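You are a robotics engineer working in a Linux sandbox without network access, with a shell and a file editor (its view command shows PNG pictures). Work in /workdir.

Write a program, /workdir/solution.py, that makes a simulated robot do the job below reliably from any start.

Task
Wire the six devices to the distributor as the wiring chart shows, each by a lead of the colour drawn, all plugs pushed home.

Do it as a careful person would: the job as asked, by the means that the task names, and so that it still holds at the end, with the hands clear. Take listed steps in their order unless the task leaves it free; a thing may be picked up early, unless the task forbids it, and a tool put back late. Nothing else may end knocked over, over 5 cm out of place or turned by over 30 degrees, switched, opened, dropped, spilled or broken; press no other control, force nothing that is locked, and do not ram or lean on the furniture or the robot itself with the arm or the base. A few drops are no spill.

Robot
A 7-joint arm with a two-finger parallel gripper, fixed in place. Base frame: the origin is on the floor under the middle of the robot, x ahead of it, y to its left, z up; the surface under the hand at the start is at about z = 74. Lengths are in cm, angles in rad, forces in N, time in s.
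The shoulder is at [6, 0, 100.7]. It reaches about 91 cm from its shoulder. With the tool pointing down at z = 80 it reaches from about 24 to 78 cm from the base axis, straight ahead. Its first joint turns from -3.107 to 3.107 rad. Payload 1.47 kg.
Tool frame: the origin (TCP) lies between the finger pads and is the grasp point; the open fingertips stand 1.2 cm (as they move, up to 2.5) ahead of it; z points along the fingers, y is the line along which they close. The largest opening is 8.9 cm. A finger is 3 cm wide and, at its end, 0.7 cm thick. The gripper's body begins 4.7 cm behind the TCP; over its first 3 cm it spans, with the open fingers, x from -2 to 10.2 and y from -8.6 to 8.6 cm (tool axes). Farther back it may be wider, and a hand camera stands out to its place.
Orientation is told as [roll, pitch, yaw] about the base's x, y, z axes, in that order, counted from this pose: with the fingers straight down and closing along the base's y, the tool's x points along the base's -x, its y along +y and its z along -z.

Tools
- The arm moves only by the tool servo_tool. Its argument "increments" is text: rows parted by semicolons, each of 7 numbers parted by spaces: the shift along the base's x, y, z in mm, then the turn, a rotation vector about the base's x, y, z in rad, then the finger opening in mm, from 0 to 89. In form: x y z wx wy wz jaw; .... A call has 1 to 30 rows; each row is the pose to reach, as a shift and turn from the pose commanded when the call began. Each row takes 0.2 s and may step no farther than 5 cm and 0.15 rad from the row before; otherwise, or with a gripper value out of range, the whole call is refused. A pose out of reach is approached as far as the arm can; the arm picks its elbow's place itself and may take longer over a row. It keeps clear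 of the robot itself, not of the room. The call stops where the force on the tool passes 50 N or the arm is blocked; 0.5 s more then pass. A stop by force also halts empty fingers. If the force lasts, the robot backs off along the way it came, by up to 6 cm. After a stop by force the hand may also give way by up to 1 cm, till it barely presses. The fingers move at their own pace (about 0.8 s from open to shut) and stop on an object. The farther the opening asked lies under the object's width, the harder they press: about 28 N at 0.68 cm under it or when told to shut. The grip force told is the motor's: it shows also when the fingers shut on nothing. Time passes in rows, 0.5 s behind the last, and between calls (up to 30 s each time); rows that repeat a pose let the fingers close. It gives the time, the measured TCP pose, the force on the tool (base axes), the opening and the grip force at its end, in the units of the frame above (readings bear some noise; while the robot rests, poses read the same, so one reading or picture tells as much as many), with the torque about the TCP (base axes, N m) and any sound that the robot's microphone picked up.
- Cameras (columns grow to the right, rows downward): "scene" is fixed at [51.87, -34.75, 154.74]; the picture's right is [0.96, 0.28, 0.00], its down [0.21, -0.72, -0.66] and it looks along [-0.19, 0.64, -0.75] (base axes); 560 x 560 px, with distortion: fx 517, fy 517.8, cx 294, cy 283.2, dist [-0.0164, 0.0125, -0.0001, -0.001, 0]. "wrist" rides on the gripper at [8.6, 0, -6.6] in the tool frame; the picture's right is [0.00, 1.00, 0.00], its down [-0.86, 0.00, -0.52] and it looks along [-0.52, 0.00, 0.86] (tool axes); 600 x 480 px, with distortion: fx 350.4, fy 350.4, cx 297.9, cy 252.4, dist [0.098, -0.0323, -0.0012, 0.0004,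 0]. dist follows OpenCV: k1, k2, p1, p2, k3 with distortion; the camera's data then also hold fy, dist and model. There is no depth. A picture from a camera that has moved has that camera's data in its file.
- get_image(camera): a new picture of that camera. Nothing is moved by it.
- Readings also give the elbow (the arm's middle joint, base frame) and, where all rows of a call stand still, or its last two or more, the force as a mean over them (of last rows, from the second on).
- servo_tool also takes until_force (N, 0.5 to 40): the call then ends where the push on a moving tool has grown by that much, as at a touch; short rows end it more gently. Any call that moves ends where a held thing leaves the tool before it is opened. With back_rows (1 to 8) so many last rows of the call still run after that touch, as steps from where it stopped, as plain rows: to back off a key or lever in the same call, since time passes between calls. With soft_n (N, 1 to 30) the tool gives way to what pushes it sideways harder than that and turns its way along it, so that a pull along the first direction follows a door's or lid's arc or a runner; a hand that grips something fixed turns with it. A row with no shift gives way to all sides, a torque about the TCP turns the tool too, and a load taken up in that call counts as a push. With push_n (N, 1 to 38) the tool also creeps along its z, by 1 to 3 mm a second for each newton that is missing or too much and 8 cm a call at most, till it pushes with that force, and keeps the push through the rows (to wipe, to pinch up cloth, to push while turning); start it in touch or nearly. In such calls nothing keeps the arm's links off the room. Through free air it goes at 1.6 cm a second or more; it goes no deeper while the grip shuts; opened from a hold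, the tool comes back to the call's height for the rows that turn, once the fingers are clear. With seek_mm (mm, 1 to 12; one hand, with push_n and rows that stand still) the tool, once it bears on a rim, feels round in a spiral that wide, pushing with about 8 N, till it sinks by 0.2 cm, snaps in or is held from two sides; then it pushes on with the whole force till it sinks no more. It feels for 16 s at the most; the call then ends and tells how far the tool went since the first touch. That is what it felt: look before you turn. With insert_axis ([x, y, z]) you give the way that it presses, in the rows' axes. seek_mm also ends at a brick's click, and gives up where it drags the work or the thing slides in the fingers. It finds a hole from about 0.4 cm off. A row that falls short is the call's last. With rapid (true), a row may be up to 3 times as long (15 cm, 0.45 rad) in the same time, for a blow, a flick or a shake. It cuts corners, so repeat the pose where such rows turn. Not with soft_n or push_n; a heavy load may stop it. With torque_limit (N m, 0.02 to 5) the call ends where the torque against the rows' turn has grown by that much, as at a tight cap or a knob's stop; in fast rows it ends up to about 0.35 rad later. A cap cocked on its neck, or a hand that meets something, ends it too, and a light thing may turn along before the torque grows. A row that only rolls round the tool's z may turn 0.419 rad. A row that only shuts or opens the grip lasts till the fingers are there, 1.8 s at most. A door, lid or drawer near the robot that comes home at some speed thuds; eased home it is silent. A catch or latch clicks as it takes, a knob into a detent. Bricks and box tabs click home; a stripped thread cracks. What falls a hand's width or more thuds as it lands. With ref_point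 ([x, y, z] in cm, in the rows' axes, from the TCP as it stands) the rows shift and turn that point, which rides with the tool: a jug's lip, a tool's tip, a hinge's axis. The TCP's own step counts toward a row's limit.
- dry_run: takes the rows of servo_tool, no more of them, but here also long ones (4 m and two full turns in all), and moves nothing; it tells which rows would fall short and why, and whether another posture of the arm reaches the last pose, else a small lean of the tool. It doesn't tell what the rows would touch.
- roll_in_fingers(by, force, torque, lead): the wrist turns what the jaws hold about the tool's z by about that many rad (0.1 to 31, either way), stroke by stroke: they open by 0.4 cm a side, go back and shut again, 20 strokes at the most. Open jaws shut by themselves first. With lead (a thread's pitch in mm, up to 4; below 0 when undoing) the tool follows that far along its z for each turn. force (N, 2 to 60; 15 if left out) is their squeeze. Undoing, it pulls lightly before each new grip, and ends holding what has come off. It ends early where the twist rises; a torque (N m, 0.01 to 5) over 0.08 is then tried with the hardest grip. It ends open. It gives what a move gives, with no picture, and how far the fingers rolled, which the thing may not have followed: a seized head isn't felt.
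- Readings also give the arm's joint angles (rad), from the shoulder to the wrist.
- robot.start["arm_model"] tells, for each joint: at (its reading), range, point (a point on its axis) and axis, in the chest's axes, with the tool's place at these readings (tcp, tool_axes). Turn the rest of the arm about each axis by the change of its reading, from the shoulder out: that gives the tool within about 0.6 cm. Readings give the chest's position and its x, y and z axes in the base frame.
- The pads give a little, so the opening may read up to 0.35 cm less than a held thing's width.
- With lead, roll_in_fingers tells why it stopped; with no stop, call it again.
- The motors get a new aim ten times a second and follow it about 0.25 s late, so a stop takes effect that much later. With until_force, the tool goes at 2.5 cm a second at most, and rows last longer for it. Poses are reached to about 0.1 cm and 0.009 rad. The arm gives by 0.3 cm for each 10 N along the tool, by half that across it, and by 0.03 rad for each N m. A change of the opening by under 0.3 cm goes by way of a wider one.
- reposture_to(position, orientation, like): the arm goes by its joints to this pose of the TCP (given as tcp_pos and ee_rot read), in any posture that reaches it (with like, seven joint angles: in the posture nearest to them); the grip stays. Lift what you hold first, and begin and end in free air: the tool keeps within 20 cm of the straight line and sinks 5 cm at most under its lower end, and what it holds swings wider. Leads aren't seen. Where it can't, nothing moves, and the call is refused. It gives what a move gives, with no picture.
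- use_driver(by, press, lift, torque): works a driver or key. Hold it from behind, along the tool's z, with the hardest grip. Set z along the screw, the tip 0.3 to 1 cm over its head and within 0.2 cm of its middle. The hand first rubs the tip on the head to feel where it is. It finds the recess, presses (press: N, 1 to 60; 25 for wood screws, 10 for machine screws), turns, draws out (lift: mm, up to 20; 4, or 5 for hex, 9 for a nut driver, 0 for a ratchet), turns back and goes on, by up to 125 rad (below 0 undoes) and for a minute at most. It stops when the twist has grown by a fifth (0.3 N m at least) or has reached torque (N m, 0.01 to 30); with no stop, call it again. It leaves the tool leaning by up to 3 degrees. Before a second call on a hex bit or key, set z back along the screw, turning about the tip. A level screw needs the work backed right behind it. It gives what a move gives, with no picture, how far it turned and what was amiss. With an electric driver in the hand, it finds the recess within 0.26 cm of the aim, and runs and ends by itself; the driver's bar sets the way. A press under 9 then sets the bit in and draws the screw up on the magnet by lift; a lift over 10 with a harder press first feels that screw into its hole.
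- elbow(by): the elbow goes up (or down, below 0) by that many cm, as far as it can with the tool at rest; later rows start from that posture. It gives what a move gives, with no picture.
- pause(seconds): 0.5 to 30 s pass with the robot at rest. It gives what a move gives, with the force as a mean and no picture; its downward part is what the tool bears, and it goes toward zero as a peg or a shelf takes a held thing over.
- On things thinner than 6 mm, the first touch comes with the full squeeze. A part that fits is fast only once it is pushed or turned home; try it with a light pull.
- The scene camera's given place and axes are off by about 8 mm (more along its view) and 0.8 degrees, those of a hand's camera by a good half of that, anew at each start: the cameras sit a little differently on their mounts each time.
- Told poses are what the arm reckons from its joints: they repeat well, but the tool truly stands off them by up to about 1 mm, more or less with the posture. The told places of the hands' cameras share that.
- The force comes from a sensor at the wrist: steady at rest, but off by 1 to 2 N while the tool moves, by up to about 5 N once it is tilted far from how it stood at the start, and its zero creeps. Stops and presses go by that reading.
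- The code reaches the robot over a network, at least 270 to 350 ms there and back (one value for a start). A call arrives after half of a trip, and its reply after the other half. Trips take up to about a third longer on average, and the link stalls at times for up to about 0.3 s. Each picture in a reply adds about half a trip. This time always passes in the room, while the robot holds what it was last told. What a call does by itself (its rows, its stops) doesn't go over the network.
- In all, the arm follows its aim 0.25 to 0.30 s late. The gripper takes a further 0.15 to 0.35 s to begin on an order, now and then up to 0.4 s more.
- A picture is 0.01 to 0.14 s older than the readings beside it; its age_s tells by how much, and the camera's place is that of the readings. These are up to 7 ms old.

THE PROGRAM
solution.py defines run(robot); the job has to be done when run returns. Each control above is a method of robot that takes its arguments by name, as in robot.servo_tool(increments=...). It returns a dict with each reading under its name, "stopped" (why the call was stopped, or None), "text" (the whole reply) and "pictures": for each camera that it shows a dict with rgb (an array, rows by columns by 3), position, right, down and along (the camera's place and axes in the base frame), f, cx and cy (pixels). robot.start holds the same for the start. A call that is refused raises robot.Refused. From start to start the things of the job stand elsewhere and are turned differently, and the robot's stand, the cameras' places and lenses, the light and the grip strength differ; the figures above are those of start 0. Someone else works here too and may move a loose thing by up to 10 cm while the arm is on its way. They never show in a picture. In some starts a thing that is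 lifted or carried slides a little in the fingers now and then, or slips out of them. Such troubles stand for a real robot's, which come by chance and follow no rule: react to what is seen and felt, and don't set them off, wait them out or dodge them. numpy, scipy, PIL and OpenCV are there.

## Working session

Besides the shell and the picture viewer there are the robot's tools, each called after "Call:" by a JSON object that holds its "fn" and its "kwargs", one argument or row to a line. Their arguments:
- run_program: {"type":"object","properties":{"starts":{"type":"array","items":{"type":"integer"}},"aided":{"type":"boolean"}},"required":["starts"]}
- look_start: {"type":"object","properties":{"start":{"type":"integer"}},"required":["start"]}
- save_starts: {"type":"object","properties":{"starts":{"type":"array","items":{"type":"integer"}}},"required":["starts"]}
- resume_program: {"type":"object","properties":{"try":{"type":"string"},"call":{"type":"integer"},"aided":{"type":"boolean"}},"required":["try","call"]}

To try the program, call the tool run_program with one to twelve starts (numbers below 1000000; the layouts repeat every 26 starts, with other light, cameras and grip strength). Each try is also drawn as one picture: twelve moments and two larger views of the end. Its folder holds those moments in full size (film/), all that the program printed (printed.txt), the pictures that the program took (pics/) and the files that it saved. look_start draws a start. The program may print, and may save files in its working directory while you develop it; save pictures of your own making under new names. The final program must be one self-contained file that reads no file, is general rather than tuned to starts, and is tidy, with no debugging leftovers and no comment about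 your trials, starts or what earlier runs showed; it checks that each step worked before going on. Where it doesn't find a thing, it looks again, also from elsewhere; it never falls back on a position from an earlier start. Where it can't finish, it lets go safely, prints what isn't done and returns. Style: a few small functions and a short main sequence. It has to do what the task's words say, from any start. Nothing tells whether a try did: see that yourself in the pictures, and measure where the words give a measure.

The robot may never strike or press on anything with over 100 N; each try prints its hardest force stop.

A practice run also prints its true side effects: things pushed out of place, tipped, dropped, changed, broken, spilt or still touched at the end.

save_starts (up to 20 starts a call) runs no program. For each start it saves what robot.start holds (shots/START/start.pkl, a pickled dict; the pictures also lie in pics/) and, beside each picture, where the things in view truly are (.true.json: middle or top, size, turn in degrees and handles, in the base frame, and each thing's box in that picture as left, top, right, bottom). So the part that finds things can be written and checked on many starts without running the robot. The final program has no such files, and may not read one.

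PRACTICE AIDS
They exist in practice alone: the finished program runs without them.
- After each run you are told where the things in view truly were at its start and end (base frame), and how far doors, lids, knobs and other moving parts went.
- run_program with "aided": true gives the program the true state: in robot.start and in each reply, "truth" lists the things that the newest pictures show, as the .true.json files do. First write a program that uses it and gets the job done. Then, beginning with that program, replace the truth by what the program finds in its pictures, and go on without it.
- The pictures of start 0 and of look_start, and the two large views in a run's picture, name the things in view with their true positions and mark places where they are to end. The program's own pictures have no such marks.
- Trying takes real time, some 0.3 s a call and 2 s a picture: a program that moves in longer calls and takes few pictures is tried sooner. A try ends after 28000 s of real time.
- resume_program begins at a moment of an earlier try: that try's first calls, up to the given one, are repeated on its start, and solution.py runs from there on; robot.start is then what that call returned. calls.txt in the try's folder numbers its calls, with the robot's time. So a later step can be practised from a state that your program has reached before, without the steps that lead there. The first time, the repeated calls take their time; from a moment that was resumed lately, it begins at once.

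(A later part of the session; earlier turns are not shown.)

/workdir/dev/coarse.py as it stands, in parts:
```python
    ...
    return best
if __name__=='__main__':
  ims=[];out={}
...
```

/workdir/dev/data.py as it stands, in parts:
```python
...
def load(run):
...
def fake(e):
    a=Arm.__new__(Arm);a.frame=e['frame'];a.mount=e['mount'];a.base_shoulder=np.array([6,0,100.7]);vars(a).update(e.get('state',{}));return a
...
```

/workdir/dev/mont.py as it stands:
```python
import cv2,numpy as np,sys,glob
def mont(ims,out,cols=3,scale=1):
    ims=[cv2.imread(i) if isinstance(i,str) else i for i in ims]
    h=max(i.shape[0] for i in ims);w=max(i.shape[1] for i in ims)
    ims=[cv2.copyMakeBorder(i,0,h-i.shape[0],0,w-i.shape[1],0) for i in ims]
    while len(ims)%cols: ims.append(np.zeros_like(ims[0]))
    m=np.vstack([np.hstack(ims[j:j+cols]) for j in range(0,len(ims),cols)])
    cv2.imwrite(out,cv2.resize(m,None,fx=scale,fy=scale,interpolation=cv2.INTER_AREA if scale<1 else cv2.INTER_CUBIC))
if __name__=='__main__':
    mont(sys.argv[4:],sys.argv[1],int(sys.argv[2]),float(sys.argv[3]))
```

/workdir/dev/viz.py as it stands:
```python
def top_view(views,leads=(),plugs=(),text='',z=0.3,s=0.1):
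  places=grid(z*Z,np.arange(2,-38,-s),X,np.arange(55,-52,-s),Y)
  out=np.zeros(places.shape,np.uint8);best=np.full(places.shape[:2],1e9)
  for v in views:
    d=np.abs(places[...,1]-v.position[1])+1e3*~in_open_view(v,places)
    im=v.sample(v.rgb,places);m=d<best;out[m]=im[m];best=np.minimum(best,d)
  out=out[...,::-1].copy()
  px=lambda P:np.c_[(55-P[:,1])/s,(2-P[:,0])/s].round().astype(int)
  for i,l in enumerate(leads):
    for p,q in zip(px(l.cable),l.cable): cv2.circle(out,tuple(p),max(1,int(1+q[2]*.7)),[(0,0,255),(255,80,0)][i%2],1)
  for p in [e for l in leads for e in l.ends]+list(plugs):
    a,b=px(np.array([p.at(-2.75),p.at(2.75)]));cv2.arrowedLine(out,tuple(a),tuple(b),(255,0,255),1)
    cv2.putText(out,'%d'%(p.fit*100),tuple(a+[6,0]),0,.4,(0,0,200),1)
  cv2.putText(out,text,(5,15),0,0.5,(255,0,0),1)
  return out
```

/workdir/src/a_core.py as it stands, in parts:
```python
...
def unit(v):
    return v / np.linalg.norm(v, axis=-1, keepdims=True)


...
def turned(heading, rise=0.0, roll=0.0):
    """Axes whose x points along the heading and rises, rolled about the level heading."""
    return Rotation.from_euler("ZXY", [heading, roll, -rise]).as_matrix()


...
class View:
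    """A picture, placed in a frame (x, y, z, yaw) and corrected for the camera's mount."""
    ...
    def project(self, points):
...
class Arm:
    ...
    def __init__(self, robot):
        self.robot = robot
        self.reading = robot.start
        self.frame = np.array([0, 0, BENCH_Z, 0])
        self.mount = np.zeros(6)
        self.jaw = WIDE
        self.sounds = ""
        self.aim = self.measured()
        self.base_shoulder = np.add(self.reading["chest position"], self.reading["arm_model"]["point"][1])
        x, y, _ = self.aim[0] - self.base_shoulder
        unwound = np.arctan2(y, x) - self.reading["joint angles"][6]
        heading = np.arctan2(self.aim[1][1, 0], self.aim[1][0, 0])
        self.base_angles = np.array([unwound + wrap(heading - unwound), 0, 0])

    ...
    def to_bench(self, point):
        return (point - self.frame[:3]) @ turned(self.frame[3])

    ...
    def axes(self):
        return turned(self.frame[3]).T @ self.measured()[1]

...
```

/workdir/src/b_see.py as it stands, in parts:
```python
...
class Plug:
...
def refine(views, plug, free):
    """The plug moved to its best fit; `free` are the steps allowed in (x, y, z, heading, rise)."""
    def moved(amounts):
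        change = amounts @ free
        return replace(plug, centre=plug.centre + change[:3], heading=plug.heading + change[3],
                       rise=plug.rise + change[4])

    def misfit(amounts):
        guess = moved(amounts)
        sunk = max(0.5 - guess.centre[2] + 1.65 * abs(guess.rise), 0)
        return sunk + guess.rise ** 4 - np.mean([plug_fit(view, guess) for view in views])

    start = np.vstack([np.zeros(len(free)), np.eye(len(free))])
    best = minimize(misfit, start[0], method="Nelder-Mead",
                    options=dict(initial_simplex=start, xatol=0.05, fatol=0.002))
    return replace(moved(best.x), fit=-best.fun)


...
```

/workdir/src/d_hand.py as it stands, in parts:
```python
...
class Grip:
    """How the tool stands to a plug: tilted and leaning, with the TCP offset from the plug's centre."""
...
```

View /workdir/tmp/m21b.jpg

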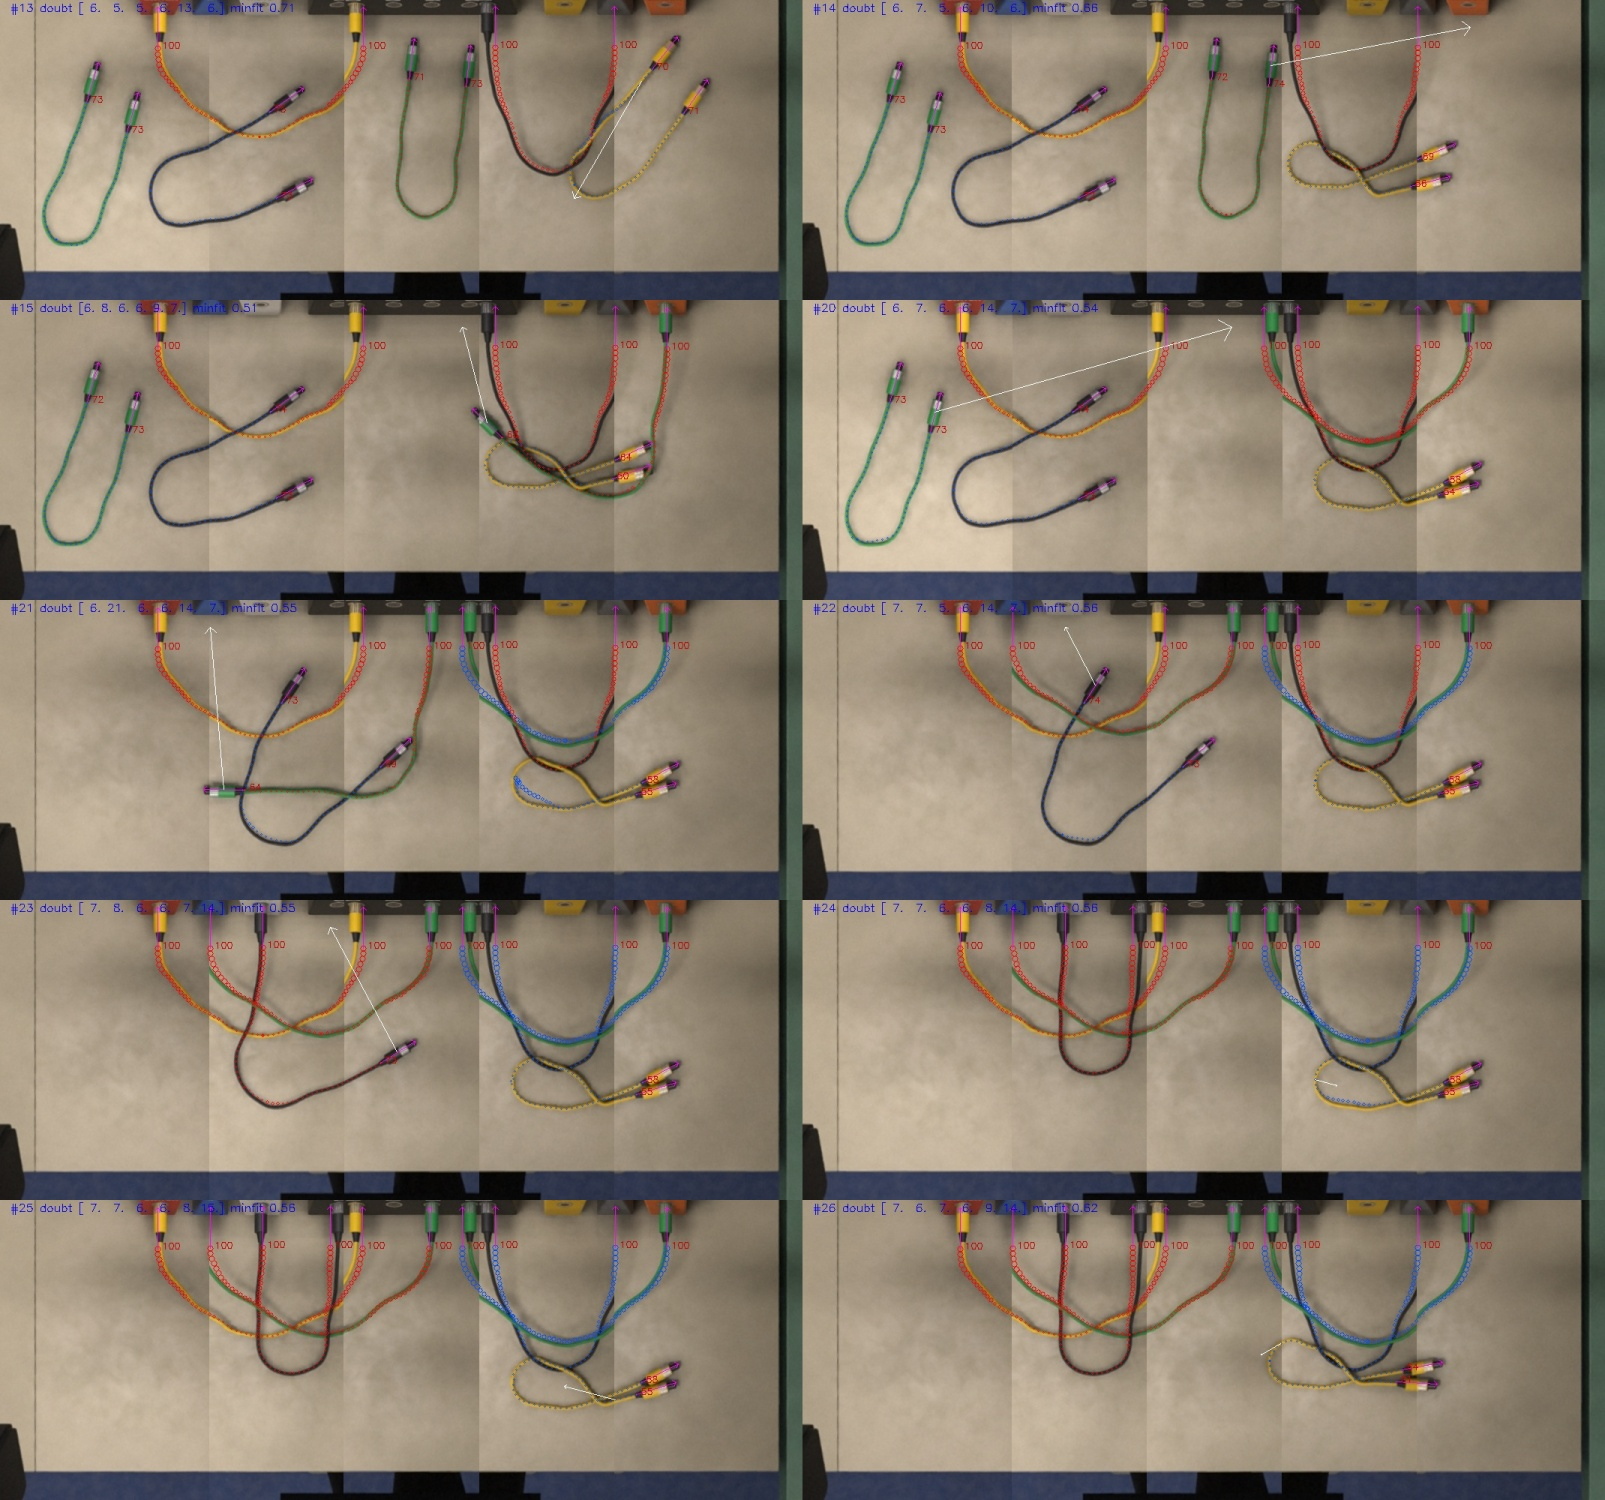

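```bash
cd /workdir && python3 dev/mont.py tmp/m.jpg 3 0.6 runs/011_start35/top{01,02,04,06,07,08,09,10,11,12,13,14,15,16,17,18,19,20,22,24,25}.jpg; grep -E "plan|survey" runs/011_start35/log.txt | cut -c1-100 | grep plan
```

```text
  63 plan yellow [-13.01  15.91   0.71] h-0.45 r-0.01 -> 4 diff 0.0 blockers [6]
  88 plan yellow [-12.99  15.92   0.75] h-0.45 r-0.01 -> 4 diff 0.0 blockers []
 123 plan yellow [-8.01 23.14  0.75] h0.59 r0.01 -> 0 diff 0.0 blockers []
 160 plan black [-6.81  0.38  0.59] h-0.08 r0.00 -> 2 diff 0.0 blockers []
 200 plan black [-7.99 -5.55  0.66] h-0.58 r0.01 -> 3 diff 0.0 blockers []
 238 plan black [-14.8  -14.77   0.61] h-0.23 r-0.00 -> 8 diff 0.0 blockers [5]
 265 plan black [-16.47 -22.02   0.68] h-0.21 r0.00 -> 10 diff 0.0 blockers []
 300 plan black [-12.59 -12.53   0.66] h0.71 r0.03 -> 8 diff 0.0 blockers []
 337 plan yellow [-18.02 -27.46   0.77] h-0.46 r-0.01 -> 5 diff 0.0 blockers []
 375 plan yellow [-20.24 -23.5    0.82] h-1.34 r-0.00 -> 9 diff 1.6 blockers []
 400 plan yellow [-22.25 -14.7    0.79] h-1.43 r0.02 -> 9 diff 0.0 blockers []
 436 plan green [-12.95   5.25   0.7 ] h-0.76 r-0.02 -> 11 diff 1.2 blockers []
 462 plan green [-19.44  32.52   0.75] h-0.35 r0.00 -> 6 diff 0.0 blockers [11, 7]
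 485 plan green [-19.46  32.58   0.75] h-0.35 r0.00 -> 6 diff 0.0 blockers [11, 7]
 526 plan green [-19.44  32.59   0.75] h-0.35 r0.00 -> 6 diff 0.0 blockers [7]
 551 plan green [-19.48  32.52   0.73] h-0.35 r-0.03 -> 6 diff 0.0 blockers []
 590 plan green [-21.    24.31   0.89] h1.17 r-0.09 -> 1 diff 0.0 blockers []
 625 plan green [-17.06  12.12   0.79] h-0.31 r-0.01 -> 11 diff 6.5 blockers []
 647 plan green [-17.07  12.13   0.79] h-0.31 r-0.01 -> 11 diff 6.6 blockers []
 672 plan green [-20.19  12.31   0.75] h-0.13 r0.00 -> 11 diff 3.2 blockers []
 694 plan green [-20.17  12.32   0.75] h-0.14 r0.00 -> 11 diff 3.4 blockers []
 720 plan green [-22.96  13.74   0.75] h0.01 r0.00 -> 11 diff 2.3 blockers []
 742 plan green [-22.96  13.72   0.75] h0.01 r0.00 -> 11 diff 2.2 blockers []
 767 plan green [-23.72  12.47   0.85] h0.31 r-0.04 -> 11 diff 0.6 blockers []
 806 plan green [-23.36 -19.15   0.75] h1.87 r0.00 -> 7 diff 0.0 blockers []
```

View /workdir/tmp/m.jpg

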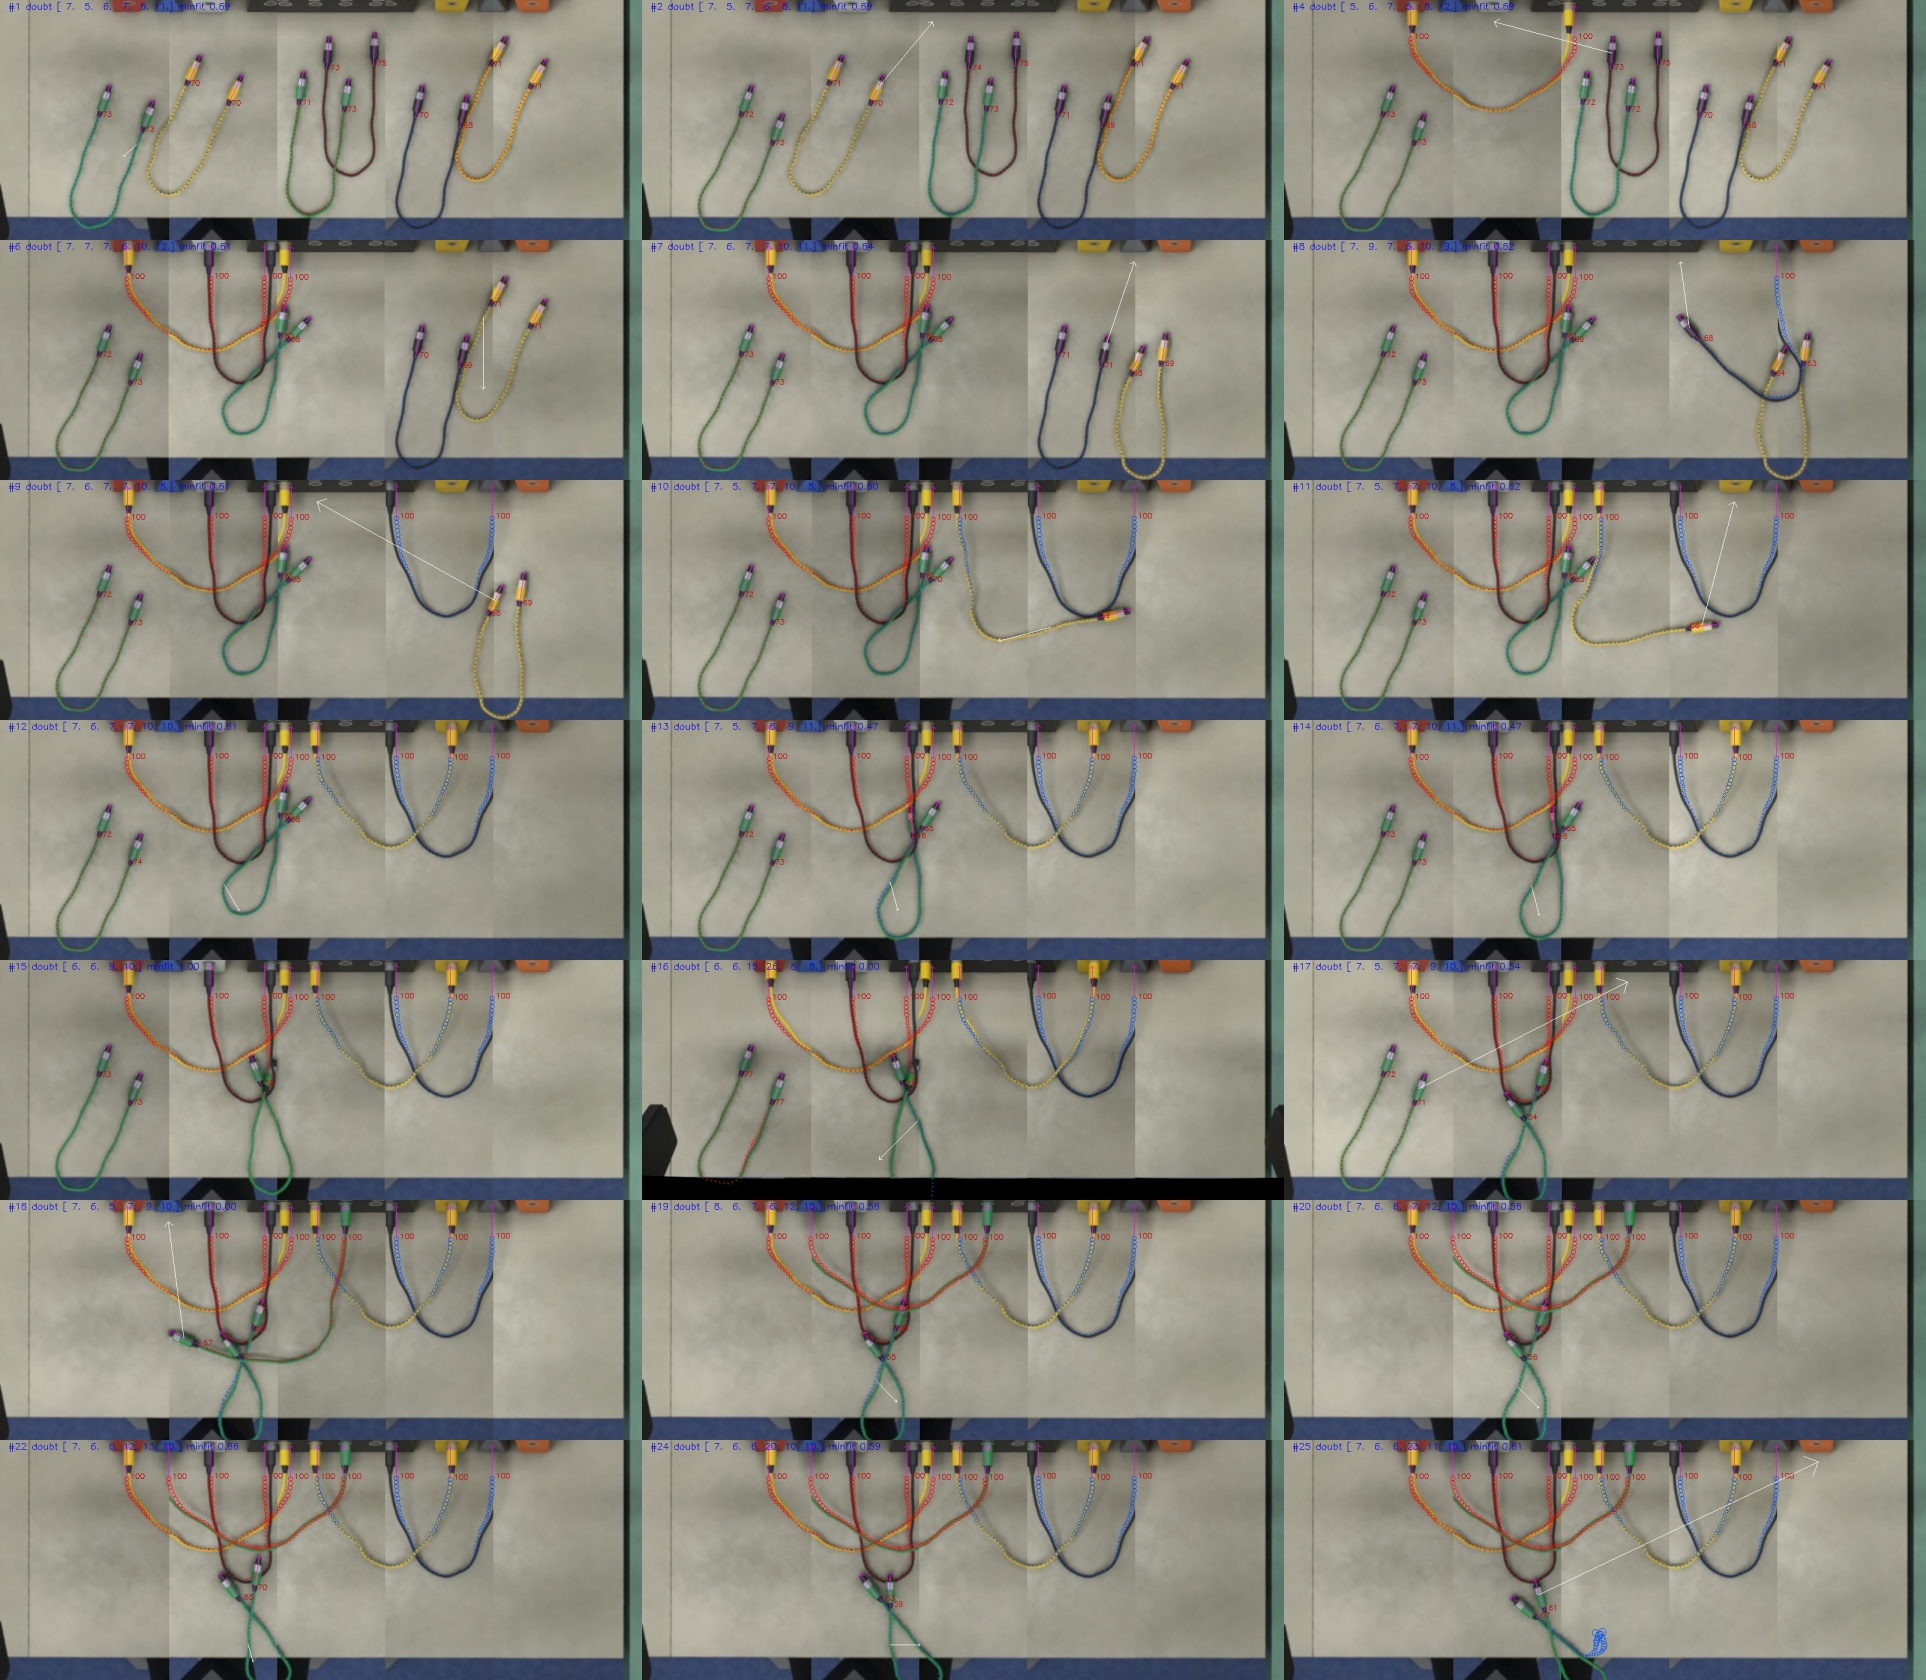

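```bash
cd /workdir && python3 dev/mont.py tmp/m.jpg 3 0.6 runs/011_start38/top{01,02,03,04,05,06,07,08,09,10,11,12,13,14,15,16,17,18,19,20,21,22,23,24}.jpg 2>&1 | tail -1;  python3 dev/mont.py tmp/m2.jpg 3 0.6 runs/011_start48/top{01,02,03,04,05,06,07,08,09,10,11,12,13,15,16,17,19,20}.jpg; grep -A14 "^ 29[0-9] plan" runs/011_start38/log.txt | cut -c1-130; ls runs/011_start38/top*|wc -l
```

```text
 294 plan black [-8.45  0.98  0.51] h0.42 r0.00 -> 2 diff 0.0 blockers []
 300    close [-0.03  0.05  0.77] -0.00 0.01 fit 0.70>0.72 tilt 0.25 0.0
 304    down [-0.17 -0.    0.01] f[-0.57 -0.42 -0.2 ]
 305    shut gap 1.47 [-0.17 -0.    0.02] f[-0.78 -0.35 -0.4 ]
 308    over gap 1.47 f[-0.64 -0.35 -0.5 ]
 308    MISSED the plug was lost on the way
 309 HEARD thud
 326 survey  #10 doubt [ 5.  6.  5.  6.  8. 32.] minfit 0.60
 326 plan black [-4.64 19.69  0.66] h0.39 r-0.09 -> 2 diff 0.0 blockers []
 332    close [-0.1   0.05  0.79] -0.00 -0.09 fit 0.70>0.72 tilt 0.35 -0.1
 336    down [ 0.04 -0.    0.02] f[-0.57 -0.28 -0.3 ]
 337    shut gap 1.47 [ 0.04 -0.   -0.  ] f[-0.5   0.07 -0.2 ]
 340    over gap 1.47 f[-0.85 -0.42 -0.5 ]
 342    held shift 0.10 fit 0.19 0.19
 345    push [-0.01  0.03 -0.15] f[-16.69  -0.71   3.4 ] free[-0.64 -0.35 -0.3 ] ['snap']
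25
```

View /workdir/tmp/m2.jpg

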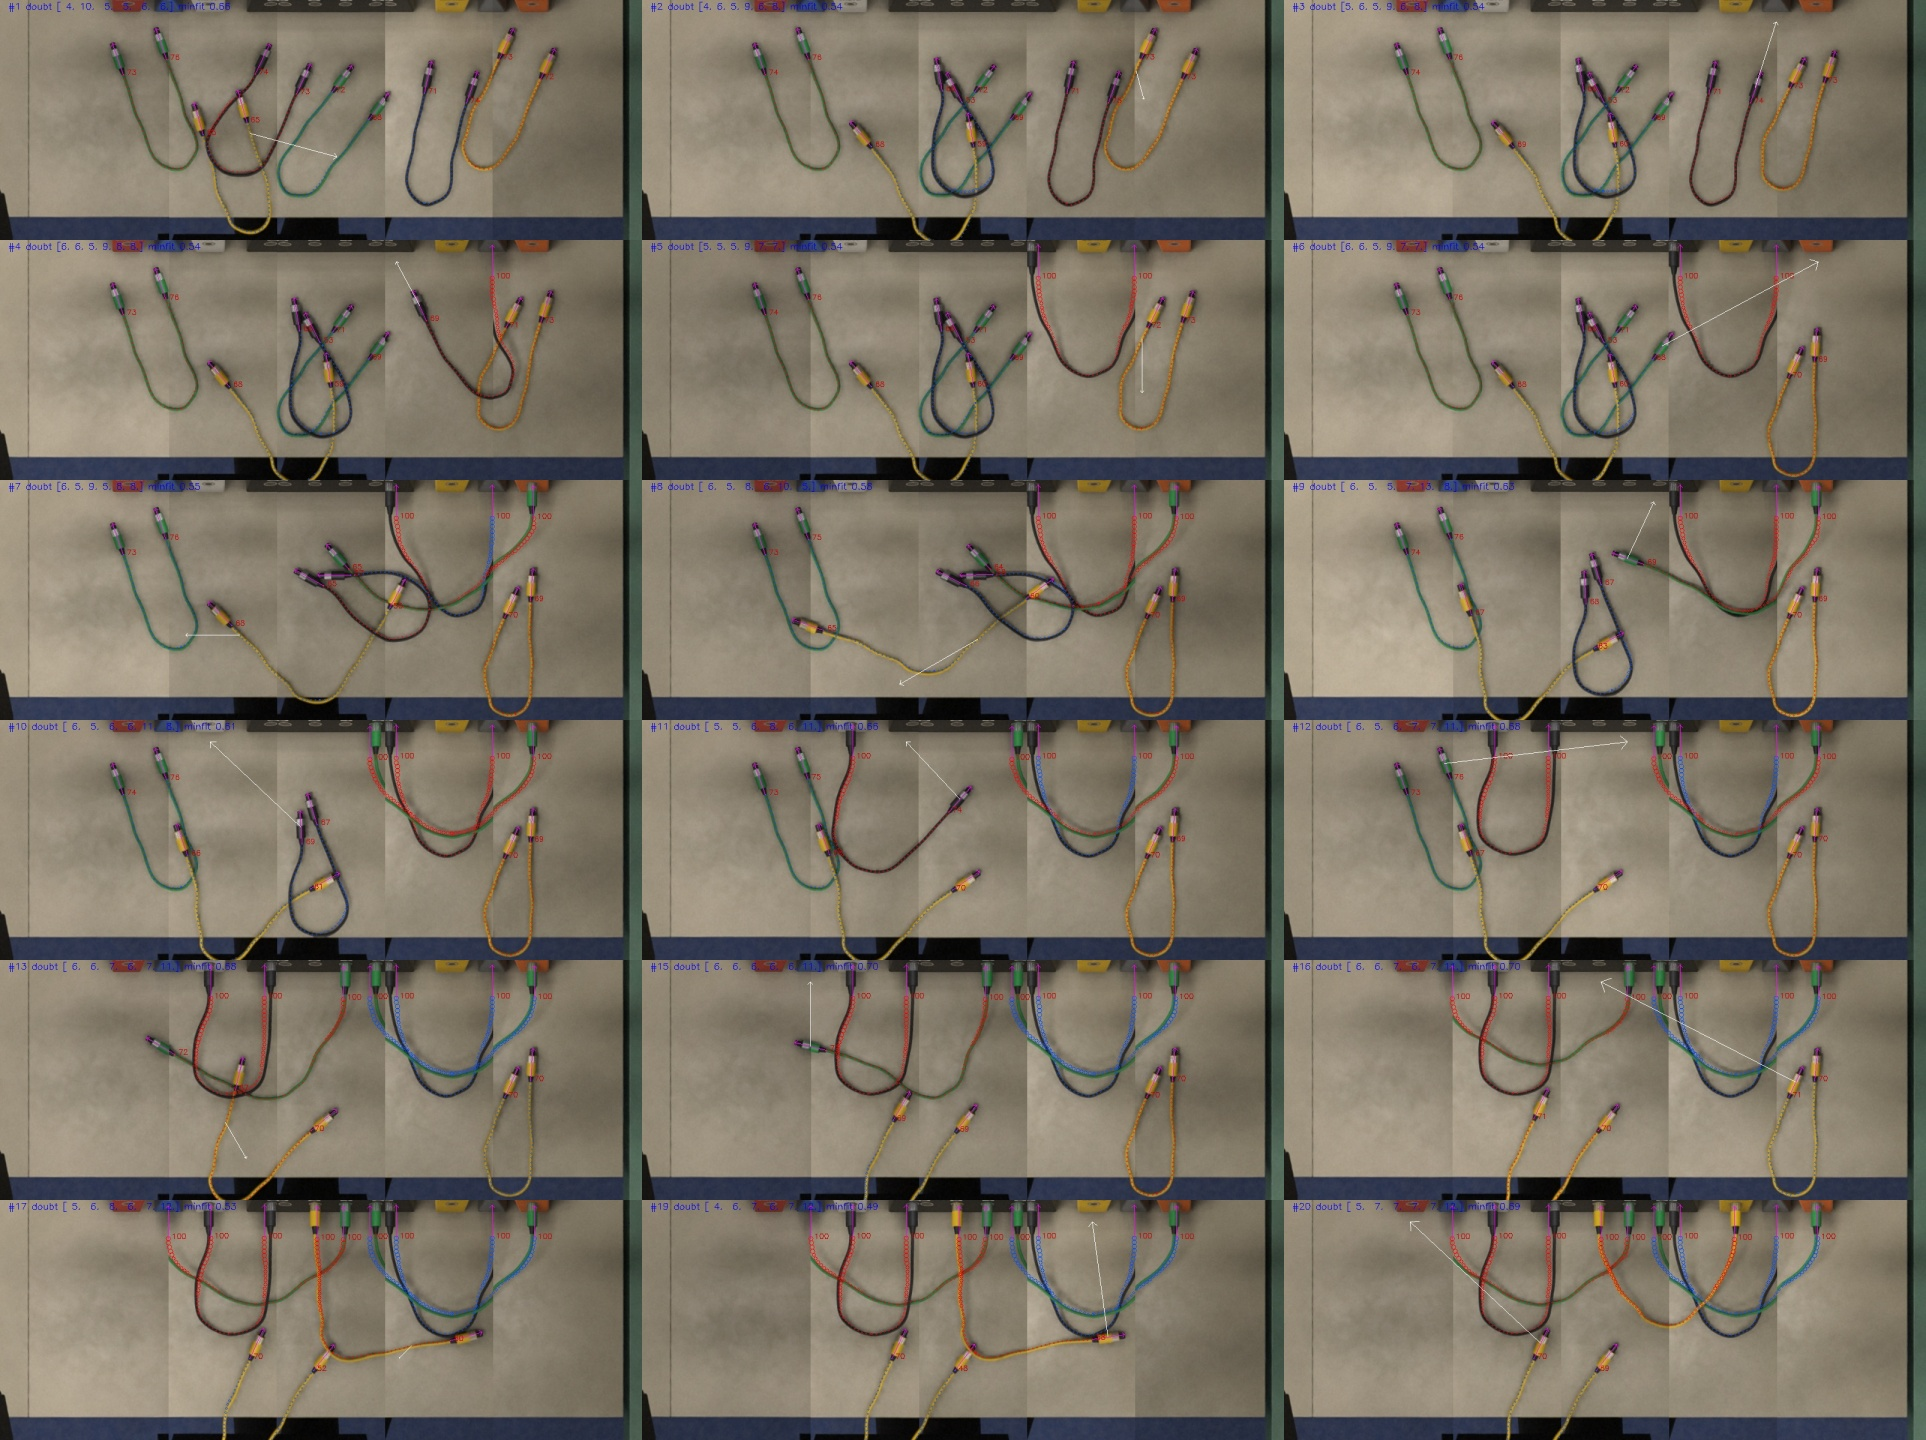

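```bash
cd /workdir && for s in 21 27 28 35 48; do grep -B7 SEEK runs/011_start$s/log.txt | grep -E "plan|close|shut|over|held|push" | cut -c1-110; done; python3 - <<'E'
exec(open('dev/data.py').read())
L=load('011_start38')
for e in L:
    if 290<e['call']<312 : print(e['call'],e['kind'],np.array(e['joints']),fake(dict(e,frame=0,mount=0)).to_bench(e['state']['aim'][0]),e['state']['base_angles'])
ims=[]
for r,calls in (('21',(502,619,464)),('27',(620,)),('28',(424,463)),('35',(415,784)),('48',(439,))):
    for e in load('011_start'+r):
        if e['kind']=='held' and any(abs(e['call']-c)<4 for c in calls):
            im=cv2.resize(e['views'][0].rgb[190:370,210:390,::-1],None,fx=2,fy=2,interpolation=cv2.INTER_CUBIC);cv2.putText(im,r+' %d'%e['call'],(5,15),0,.5,(0,0,255),1);ims.append(im)
ims+=[ims[0]*0]*(10-len(ims))
cv2.imwrite('tmp/m.jpg',np.vstack([np.hstack(ims[:5]),np.hstack(ims[5:])]))
E
```

```text
 487 plan green [-14.39  -9.95   0.73] h0.79 r0.01 -> 7 diff 0.1 blockers []
 493    close [-0.01 -0.01  0.74] 0.00 -0.03 fit 0.68>0.74 tilt 0.05 0.0
 498    shut gap 1.49 [-0.01 -0.05 -0.02] f[ 0.2 -0.5  0.7]
 500    over gap 1.49 f[-0.1 -0.3  0.5]
 502    held shift 0.10 fit 0.14 0.14
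 505    push [-0.42  0.01 -0.3 ] f[-0.7 -0.2  0.5] free[ 0.1 -0.2 -0.3] []
 604 plan yellow [-19.28 -30.7    0.77] h0.39 r-0.04 -> 5 diff 0.0 blockers []
 610    close [-0.02 -0.    0.76] -0.01 -0.01 fit 0.71>0.77 tilt 0.05 0.0
 615    shut gap 1.47 [ 0.06  0.07 -0.07] f[-0.14  0.42  0.  ]
 618    over gap 1.47 f[ 0.14  0.   -0.4 ]
 620    held shift 0.30 fit 0.18 0.17
 623    push [-0.39  0.02 -0.16] f[-0.    0.28 -1.2 ] free[-0.5   0.35  0.2 ] []
 406 plan yellow [-4.74 15.95  0.76] h-0.42 r0.00 -> 4 diff 0.0 blockers []
 412    close [0.03 0.08 0.75] 0.00 -0.01 fit 0.73>0.79 tilt 0.35 0.0
 417    shut gap 1.48 [0.01 0.01 0.01] f[0.5  0.92 0.  ]
 419    over gap 1.53 f[0.92 0.63 0.4 ]
 421    held shift 0.05 fit 0.20 0.20
 424    push [-0.24  0.03 -0.46] f[-16.97   0.03   1.3 ] free[ 0.43  0.99 -0.2 ] []
 445 plan black [-2.74 19.05  0.68] h-0.05 r0.02 -> 2 diff 0.0 blockers []
 451    close [-0.02  0.03  0.64] -0.00 0.01 fit 0.73>0.71 tilt 0.40 0.0
 456    shut gap 1.48 [ 0.01  0.01 -0.01] f[0.29 1.13 0.3 ]
 458    over gap 1.48 f[ 1.2   0.63 -0.2 ]
 460    held shift 0.05 fit 0.16 0.16
 463    push [-0.17 -0.01 -0.43] f[-15.91  -0.18   0.7 ] free[0.43 0.85 0.1 ] []
 400 plan yellow [-22.25 -14.7    0.79] h-1.43 r0.02 -> 9 diff 0.0 blockers []
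 406    close [-0.05  0.01  0.69] -0.01 -0.02 fit 0.66>0.79 tilt 0.05 0.0
 411    shut gap 1.48 [ 0.07 -0.12 -0.09] f[0.71 0.28 0.4 ]
 413    over gap 1.48 f[ 0.64  0.35 -0.2 ]
 415    held shift 0.10 fit 0.16 0.16
 418    push [-0.97 -0.11 -0.07] f[-0.99  1.56  1.4 ] free[ 0.5   0.35 -0.2 ] []
 767 plan green [-23.72  12.47   0.85] h0.31 r-0.04 -> 11 diff 0.6 blockers []
 773    close [0.01 0.05 0.9 ] -0.01 0.01 fit 0.61>0.70 tilt 0.15 0.0
 778    shut gap 1.48 [-0.    0.04 -0.09] f[0.14 1.56 0.1 ]
 782    over gap 1.48 f[-0.21  1.2  -0.1 ]
 784    held shift 0.25 fit 0.15 0.15
 787    push [-1.03 -0.2  -0.16] f[-1.06  1.91  0.1 ] free[ 0.14  1.27 -0.4 ] []
 420 plan green [-5.25 28.25  0.72] h0.34 r0.01 -> 6 diff 0.0 blockers []
 426    close [-0.01  0.    0.72] -0.00 -0.01 fit 0.76>0.75 tilt 0.35 0.0
 431    shut gap 1.48 [-0.02 -0.03  0.02] f[-0.2 -0.5 -0.2]
 434    over gap 1.48 f[-0.7 -0.2 -0.7]
 436    held shift 0.15 fit 0.17 0.17
 439    push [-0.2   0.02 -0.39] f[-18.    -0.88   1.  ] free[-0.6 -0.3 -0.3] []
294 survey [ 2.38 -0.6  -2.09  1.43 -0.36  1.13 -0.55] [-16.1  -36.    28.92] [0.79 0.32 0.  ]
294 plan [ 2.38 -0.6  -2.09  1.43 -0.36  1.13 -0.55] [-16.1  -36.    28.92] [0.79 0.32 0.  ]
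294 MOVE [ 2.38 -0.6  -2.09  1.43 -0.36  1.13 -0.55] [-16.1  -36.    28.92] [0.79 0.32 0.  ]
300 close [ 2.6  -0.38 -1.92  2.28 -0.44  0.55 -0.23] [-13.94   2.89  11.87] [1.21 0.25 0.  ]
304 down [ 2.89 -0.73 -2.25  2.07 -0.85  0.51 -0.02] [-9.32  0.64  2.91] [1.21 0.25 0.  ]
305 shut [ 2.89 -0.73 -2.25  2.07 -0.85  0.51 -0.02] [-9.32  0.64  2.91] [1.21 0.25 0.  ]
308 over [ 3.06 -1.27 -1.59  1.88 -1.51  1.33  1.04] [-7.09 19.93 10.68] [ 0.78  0.25 -0.  ]
308 MISSED [ 3.06 -1.27 -1.59  1.88 -1.51  1.33  1.04] [-7.09 19.93 10.68] [ 0.78  0.25 -0.  ]
```

View /workdir/tmp/m.jpg

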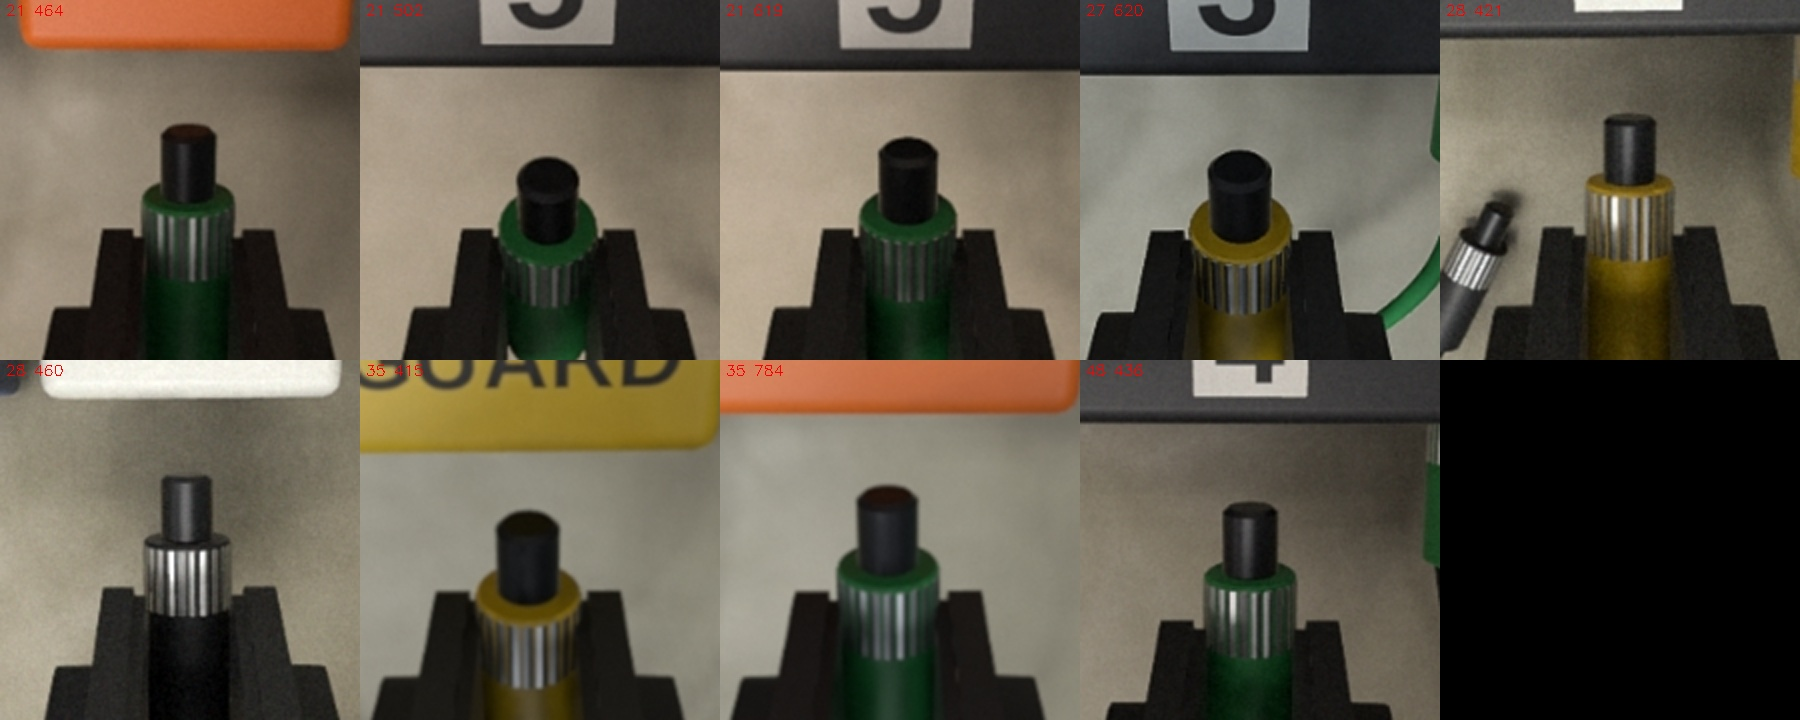

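```bash
cd /workdir
python3 - <<'E'
exec(open('dev/data.py').read())
H=[]
for r in (21,27,28,30,31,35,38,48):
    L=load('011_start%d'%r)
    for i,e in enumerate(L):
        if e['kind']=='held':
            H.append(dict(run=r,call=e['call'],pic=e['views'][0].picture,frame=e['frame'],mount=e['mount'],pos=e['pos'],axes=e['axes'],grip=vars(e['grip']),push=L[i+1]['text'],state=e['state']))
    if r==38: print([ (e['call'],np.round(e['joints'][2],1)) for e in L if e['kind'] in('survey',)])
pickle.dump(H,open('tmp/held.pkl','wb'))
h=[h for h in H if h['run']==21 and h['call']==502][0]
t=h['pic']['truth'];print(len(H),type(t));print([x for x in t if 'plug' in str(x)][:3])
E
grep -c reposture runs/011_start*/calls.txt; grep -c elbow runs/011_start*/calls.txt
```

```text
[(42, np.float64(0.9)), (62, np.float64(-0.0)), (88, np.float64(1.0)), (115, np.float64(-0.7)), (141, np.float64(-0.9)), (179, np.float64(-2.1)), (207, np.float64(-0.6)), (232, np.float64(-0.7)), (269, np.float64(-2.0)), (294, np.float64(-2.1)), (326, np.float64(-0.4)), (365, np.float64(-0.9)), (404, np.float64(-0.2)), (440, np.float64(0.9)), (465, np.float64(-0.0)), (502, np.float64(1.0)), (541, np.float64(-0.0)), (576, np.float64(1.0)), (613, np.float64(1.3)), (639, np.float64(1.1)), (678, np.float64(1.1)), (715, np.float64(0.8)), (741, np.float64(-0.1)), (766, np.float64(-0.3)), (802, np.float64(-0.7))]
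96 <class 'list'>
[{'name': 'yellow plug', 'centre': [56.4, 38.0, 79.0], 'size': [1.5, 1.5, 5.5], 'yaw': -90.0, 'tilt': 90, 'foot_top_z': [78.2, 79.8]}, {'name': 'yellow plug', 'centre': [56.4, 10.6, 79.0], 'size': [1.5, 1.5, 5.5], 'yaw': -90.0, 'tilt': 90, 'foot_top_z': [78.0, 80.0]}, {'name': 'green plug', 'centre': [49.1, 46.7, 74.8], 'size': [1.5, 1.5, 5.5], 'yaw': -106.0, 'tilt': 90, 'foot_top_z': [74.0, 75.5]}]
runs/011_start21/calls.txt:9
runs/011_start27/calls.txt:2
runs/011_start28/calls.txt:4
runs/011_start30/calls.txt:7
runs/011_start31/calls.txt:7
runs/011_start35/calls.txt:8
runs/011_start38/calls.txt:9
runs/011_start48/calls.txt:12
runs/011_start21/calls.txt:0
runs/011_start27/calls.txt:0
runs/011_start28/calls.txt:0
runs/011_start30/calls.txt:0
runs/011_start31/calls.txt:0
runs/011_start35/calls.txt:0
runs/011_start38/calls.txt:0
runs/011_start48/calls.txt:0
```

```bash
cd /workdir && cat > tmp/held.py <<'E'
exec(open('dev/data.py').read())
H=pickle.load(open('tmp/held.pkl','rb'))
def plug_edges():
    arc=np.linspace(-1,1,15)
    rims=[np.c_[np.full(15,along),radius*np.sin(middle+span*arc),radius*np.cos(middle+span*arc)] for along,radius,middle,span in RIMS]
    sides=[np.c_[2.2+0.4*arc,np.full(15,side),0*arc] for side in (-RN,RN)]
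    return np.array(rims+sides)
RN=0.44
RIMS=((2.68,RN,np.pi,1.2),(1.65,RN,0,1.3),(1.65,.75,1.9,.35),(1.65,.75,-1.9,.35),(1.6,.76,0,1.2),(0.5,.76,0,1.2))
EDGES=plug_edges()
def edge_fit(view,image,plug):
    pixels=view.project(plug.centre+EDGES@plug.axes.T)
    normal=unit(np.gradient(pixels,axis=1))[...,::-1]*[1,-1]
    a,b=(cv2.remap(image,(pixels+s*normal).astype(np.float32),None,cv2.INTER_LINEAR) for s in (1.2,-1.2))
    return np.sqrt(np.linalg.norm((a-b).mean(1),axis=1)).mean()
def held_plug(view,guess):
    image=cv2.GaussianBlur(np.sqrt(view.rgb/255).astype(np.float32),(0,0),0.8)
    def mv(v): return replace(guess,centre=guess.centre+guess.axes@[v[0],v[1],v[2]],rise=v[3])
    cost=lambda v:-edge_fit(view,image,mv(v))+0.02*(v[0]**2+v[2]**2)+0.1*v[1]**2
    starts=sorted(product(np.arange(-0.9,0.91,0.1),[0],(-.2,0,.2),np.arange(-.3,.61,.075)),key=cost)[:8]
    best=min((minimize(cost,s,method='Nelder-Mead',options=dict(initial_simplex=s+np.vstack([np.zeros(4),np.diag([.1,.05,.1,.05])]),xatol=.01,fatol=.0005)) for s in np.array(starts)),key=lambda r:r.fun)
    return replace(mv(best.x),fit=-best.fun)
if __name__=='__main__':
  R=[];ims=[]
  for h in H:
    v=View(h['pic'],h['frame'],h['mount']);g=Grip(**h['grip'])
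    guess=Plug(0,h['pos']-turned(0,0,g.lean)@g.offset,0.0)
    T=[((np.array(x['centre'])-h['frame'][:3])@turned(h['frame'][3]),x) for x in h['pic']['truth'] if 'plug' in x['name']]
    c,x=min(T,key=lambda t:np.linalg.norm(t[0]-guess.centre))
    t0=time.time();p=held_plug(v,guess)
    if np.linalg.norm(c-guess.centre)>1.5: c=c*np.nan
    R.append([h['run'],h['call'],g.tilt,*(c-guess.centre),np.radians(90-x['tilt']),*(p.centre-guess.centre),p.rise,p.fit])
    im=cv2.resize(v.rgb[220:370,235:360,::-1],None,fx=2,fy=2,interpolation=cv2.INTER_CUBIC)
    for q in (v.project(p.centre+EDGES@p.axes.T).reshape(-1,2)-[235,220])*2+.5: im[int(round(q[1]))%300,int(round(q[0]))%250]=(0,0,255)
    ims.append(im)
  R=np.array(R);np.save('tmp/R.npy',R)
  o=np.argsort(-np.abs(R[:,10]))
  for i in list(o[:14])+list(o[14::8]): print(R[i],H[i]['push'][:22])
  ok=~np.isnan(R[:,3]);d=(R[:,7:11]-R[:,3:7])[ok];print(ok.sum(),d.mean(0),d.std(0),np.abs(d).max(0),R[:,11].min(),time.time()-t0)
  cv2.imwrite('tmp/m.png',np.hstack([ims[i] for i in o[[0,1,2,3,30,50,70]]]))
E
python3 tmp/held.py
```

```text
[ 21.   502.     0.05    nan    nan    nan   0.    -0.3   -0.01  -0.54   0.22   0.54] [-0.42  0.01 -0.3 ] f[
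[ 30.   620.     0.05  -0.01  -0.04   0.09   0.07  -0.07  -0.01   0.13  -0.14   0.55] [0.02 0.02 0.05] f[-17
[31.   75.    0.05 -0.02  0.06 -0.1   0.   -0.13  0.    0.07 -0.13  0.54] [0.06 0.03 0.03] f[-2.
[ 48.   397.     0.1   -0.03  -0.05   0.02   0.    -0.17  -0.03   0.05  -0.13   0.54] [ 0.05 -0.01  0.01] f[
[ 21.   619.     0.05    nan    nan    nan   0.    -0.16  -0.03   0.04  -0.13   0.58] [0.04 0.01 0.06] f[-17
[ 35.   415.     0.05  -0.02  -0.09  -0.07   0.    -0.22  -0.04  -0.02  -0.13   0.55] [-0.97 -0.11 -0.07] f[
[ 38.   156.     0.05  -0.16  -0.05  -0.08   0.    -0.19   0.02   0.02  -0.12   0.54] [ 0.1  -0.01  0.02] f[
[ 30.   720.     0.05   0.    -0.02  -0.01   0.    -0.06  -0.05   0.13  -0.12   0.56] [0.01 0.06 0.01] f[-0.
[ 28.   576.     0.05   0.2   -0.05   0.16   0.02  -0.13   0.04   0.17  -0.12   0.57] [ 0.07 -0.01 -0.08] f[
[ 38.   556.     0.05  -0.12  -0.03  -0.12   0.    -0.13   0.03   0.05  -0.12   0.56] [ 0.08 -0.02  0.01] f[
[ 38.   247.     0.05  -0.02  -0.08  -0.15   0.    -0.13   0.01  -0.09  -0.12   0.54] [-0.05  0.02  0.06] f[
[ 38.   694.     0.05  -0.07  -0.06  -0.04   0.    -0.13   0.03   0.01  -0.11   0.54] [ 0.02 -0.04  0.02] f[
[ 35.   103.     0.05  -0.03  -0.06  -0.03   0.    -0.19  -0.04  -0.01  -0.11   0.54] [ 0.05 -0.   -0.01] f[
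[ 27.   478.     0.05   0.14   0.02  -0.01   0.    -0.05  -0.     0.06  -0.11   0.6 ] [ 0.01  0.03 -0.03] f[
[ 30.   212.     0.05  -0.04  -0.03  -0.02   0.    -0.07  -0.01   0.09  -0.11   0.6 ] [0.04 0.01 0.04] f[-1.
[ 38.   480.     0.05  -0.12  -0.04  -0.1    0.    -0.11   0.04   0.01  -0.11   0.55] [ 0.02 -0.01 -0.  ] f[
[ 48.   561.     0.05  -0.02  -0.01   0.04   0.    -0.21  -0.     0.02  -0.1    0.58] [ 0.06 -0.01 -0.05] f[
[ 30.   177.     0.05  -0.    -0.01   0.02  -0.02  -0.05  -0.03   0.12  -0.1    0.58] [ 0.01  0.03 -0.05] f[
[ 31.   451.     0.05  -0.06   0.03  -0.     0.    -0.14   0.04   0.04  -0.09   0.56] [0.02 0.02 0.02] f[-1.
[ 35.   784.     0.15    nan    nan    nan   0.    -0.1    0.    -0.05  -0.09   0.53] [-1.03 -0.2  -0.16] f[
[ 31.   309.     0.05  -0.04  -0.06  -0.    -0.02  -0.14  -0.     0.07  -0.08   0.53] [ 0.04  0.03 -0.1 ] f[
[ 28.   384.     0.25   0.23   0.     0.05   0.    -0.01  -0.01   0.08  -0.06   0.5 ] [ 0.09 -0.01 -0.05] f[
[ 35.   215.     0.25  -0.05  -0.04   0.04   0.    -0.08  -0.01   0.06  -0.05   0.51] [ 0.09  0.   -0.06] f[
[ 31.   487.     0.05  -0.     0.01  -0.02  -0.07  -0.2    0.04   0.04  -0.03   0.56] [-0.    0.02 -0.11] f[
[ 38.   518.     0.4   -0.14  -0.06  -0.04  -0.02  -0.01   0.01   0.01   0.     0.45] [ 0.07  0.02 -0.26] f[
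79 [-0.14  0.02  0.03 -0.08] [0.09 0.06 0.07 0.06] [0.33 0.22 0.23 0.28] 0.4512669318788398 0.22605037689208984
```

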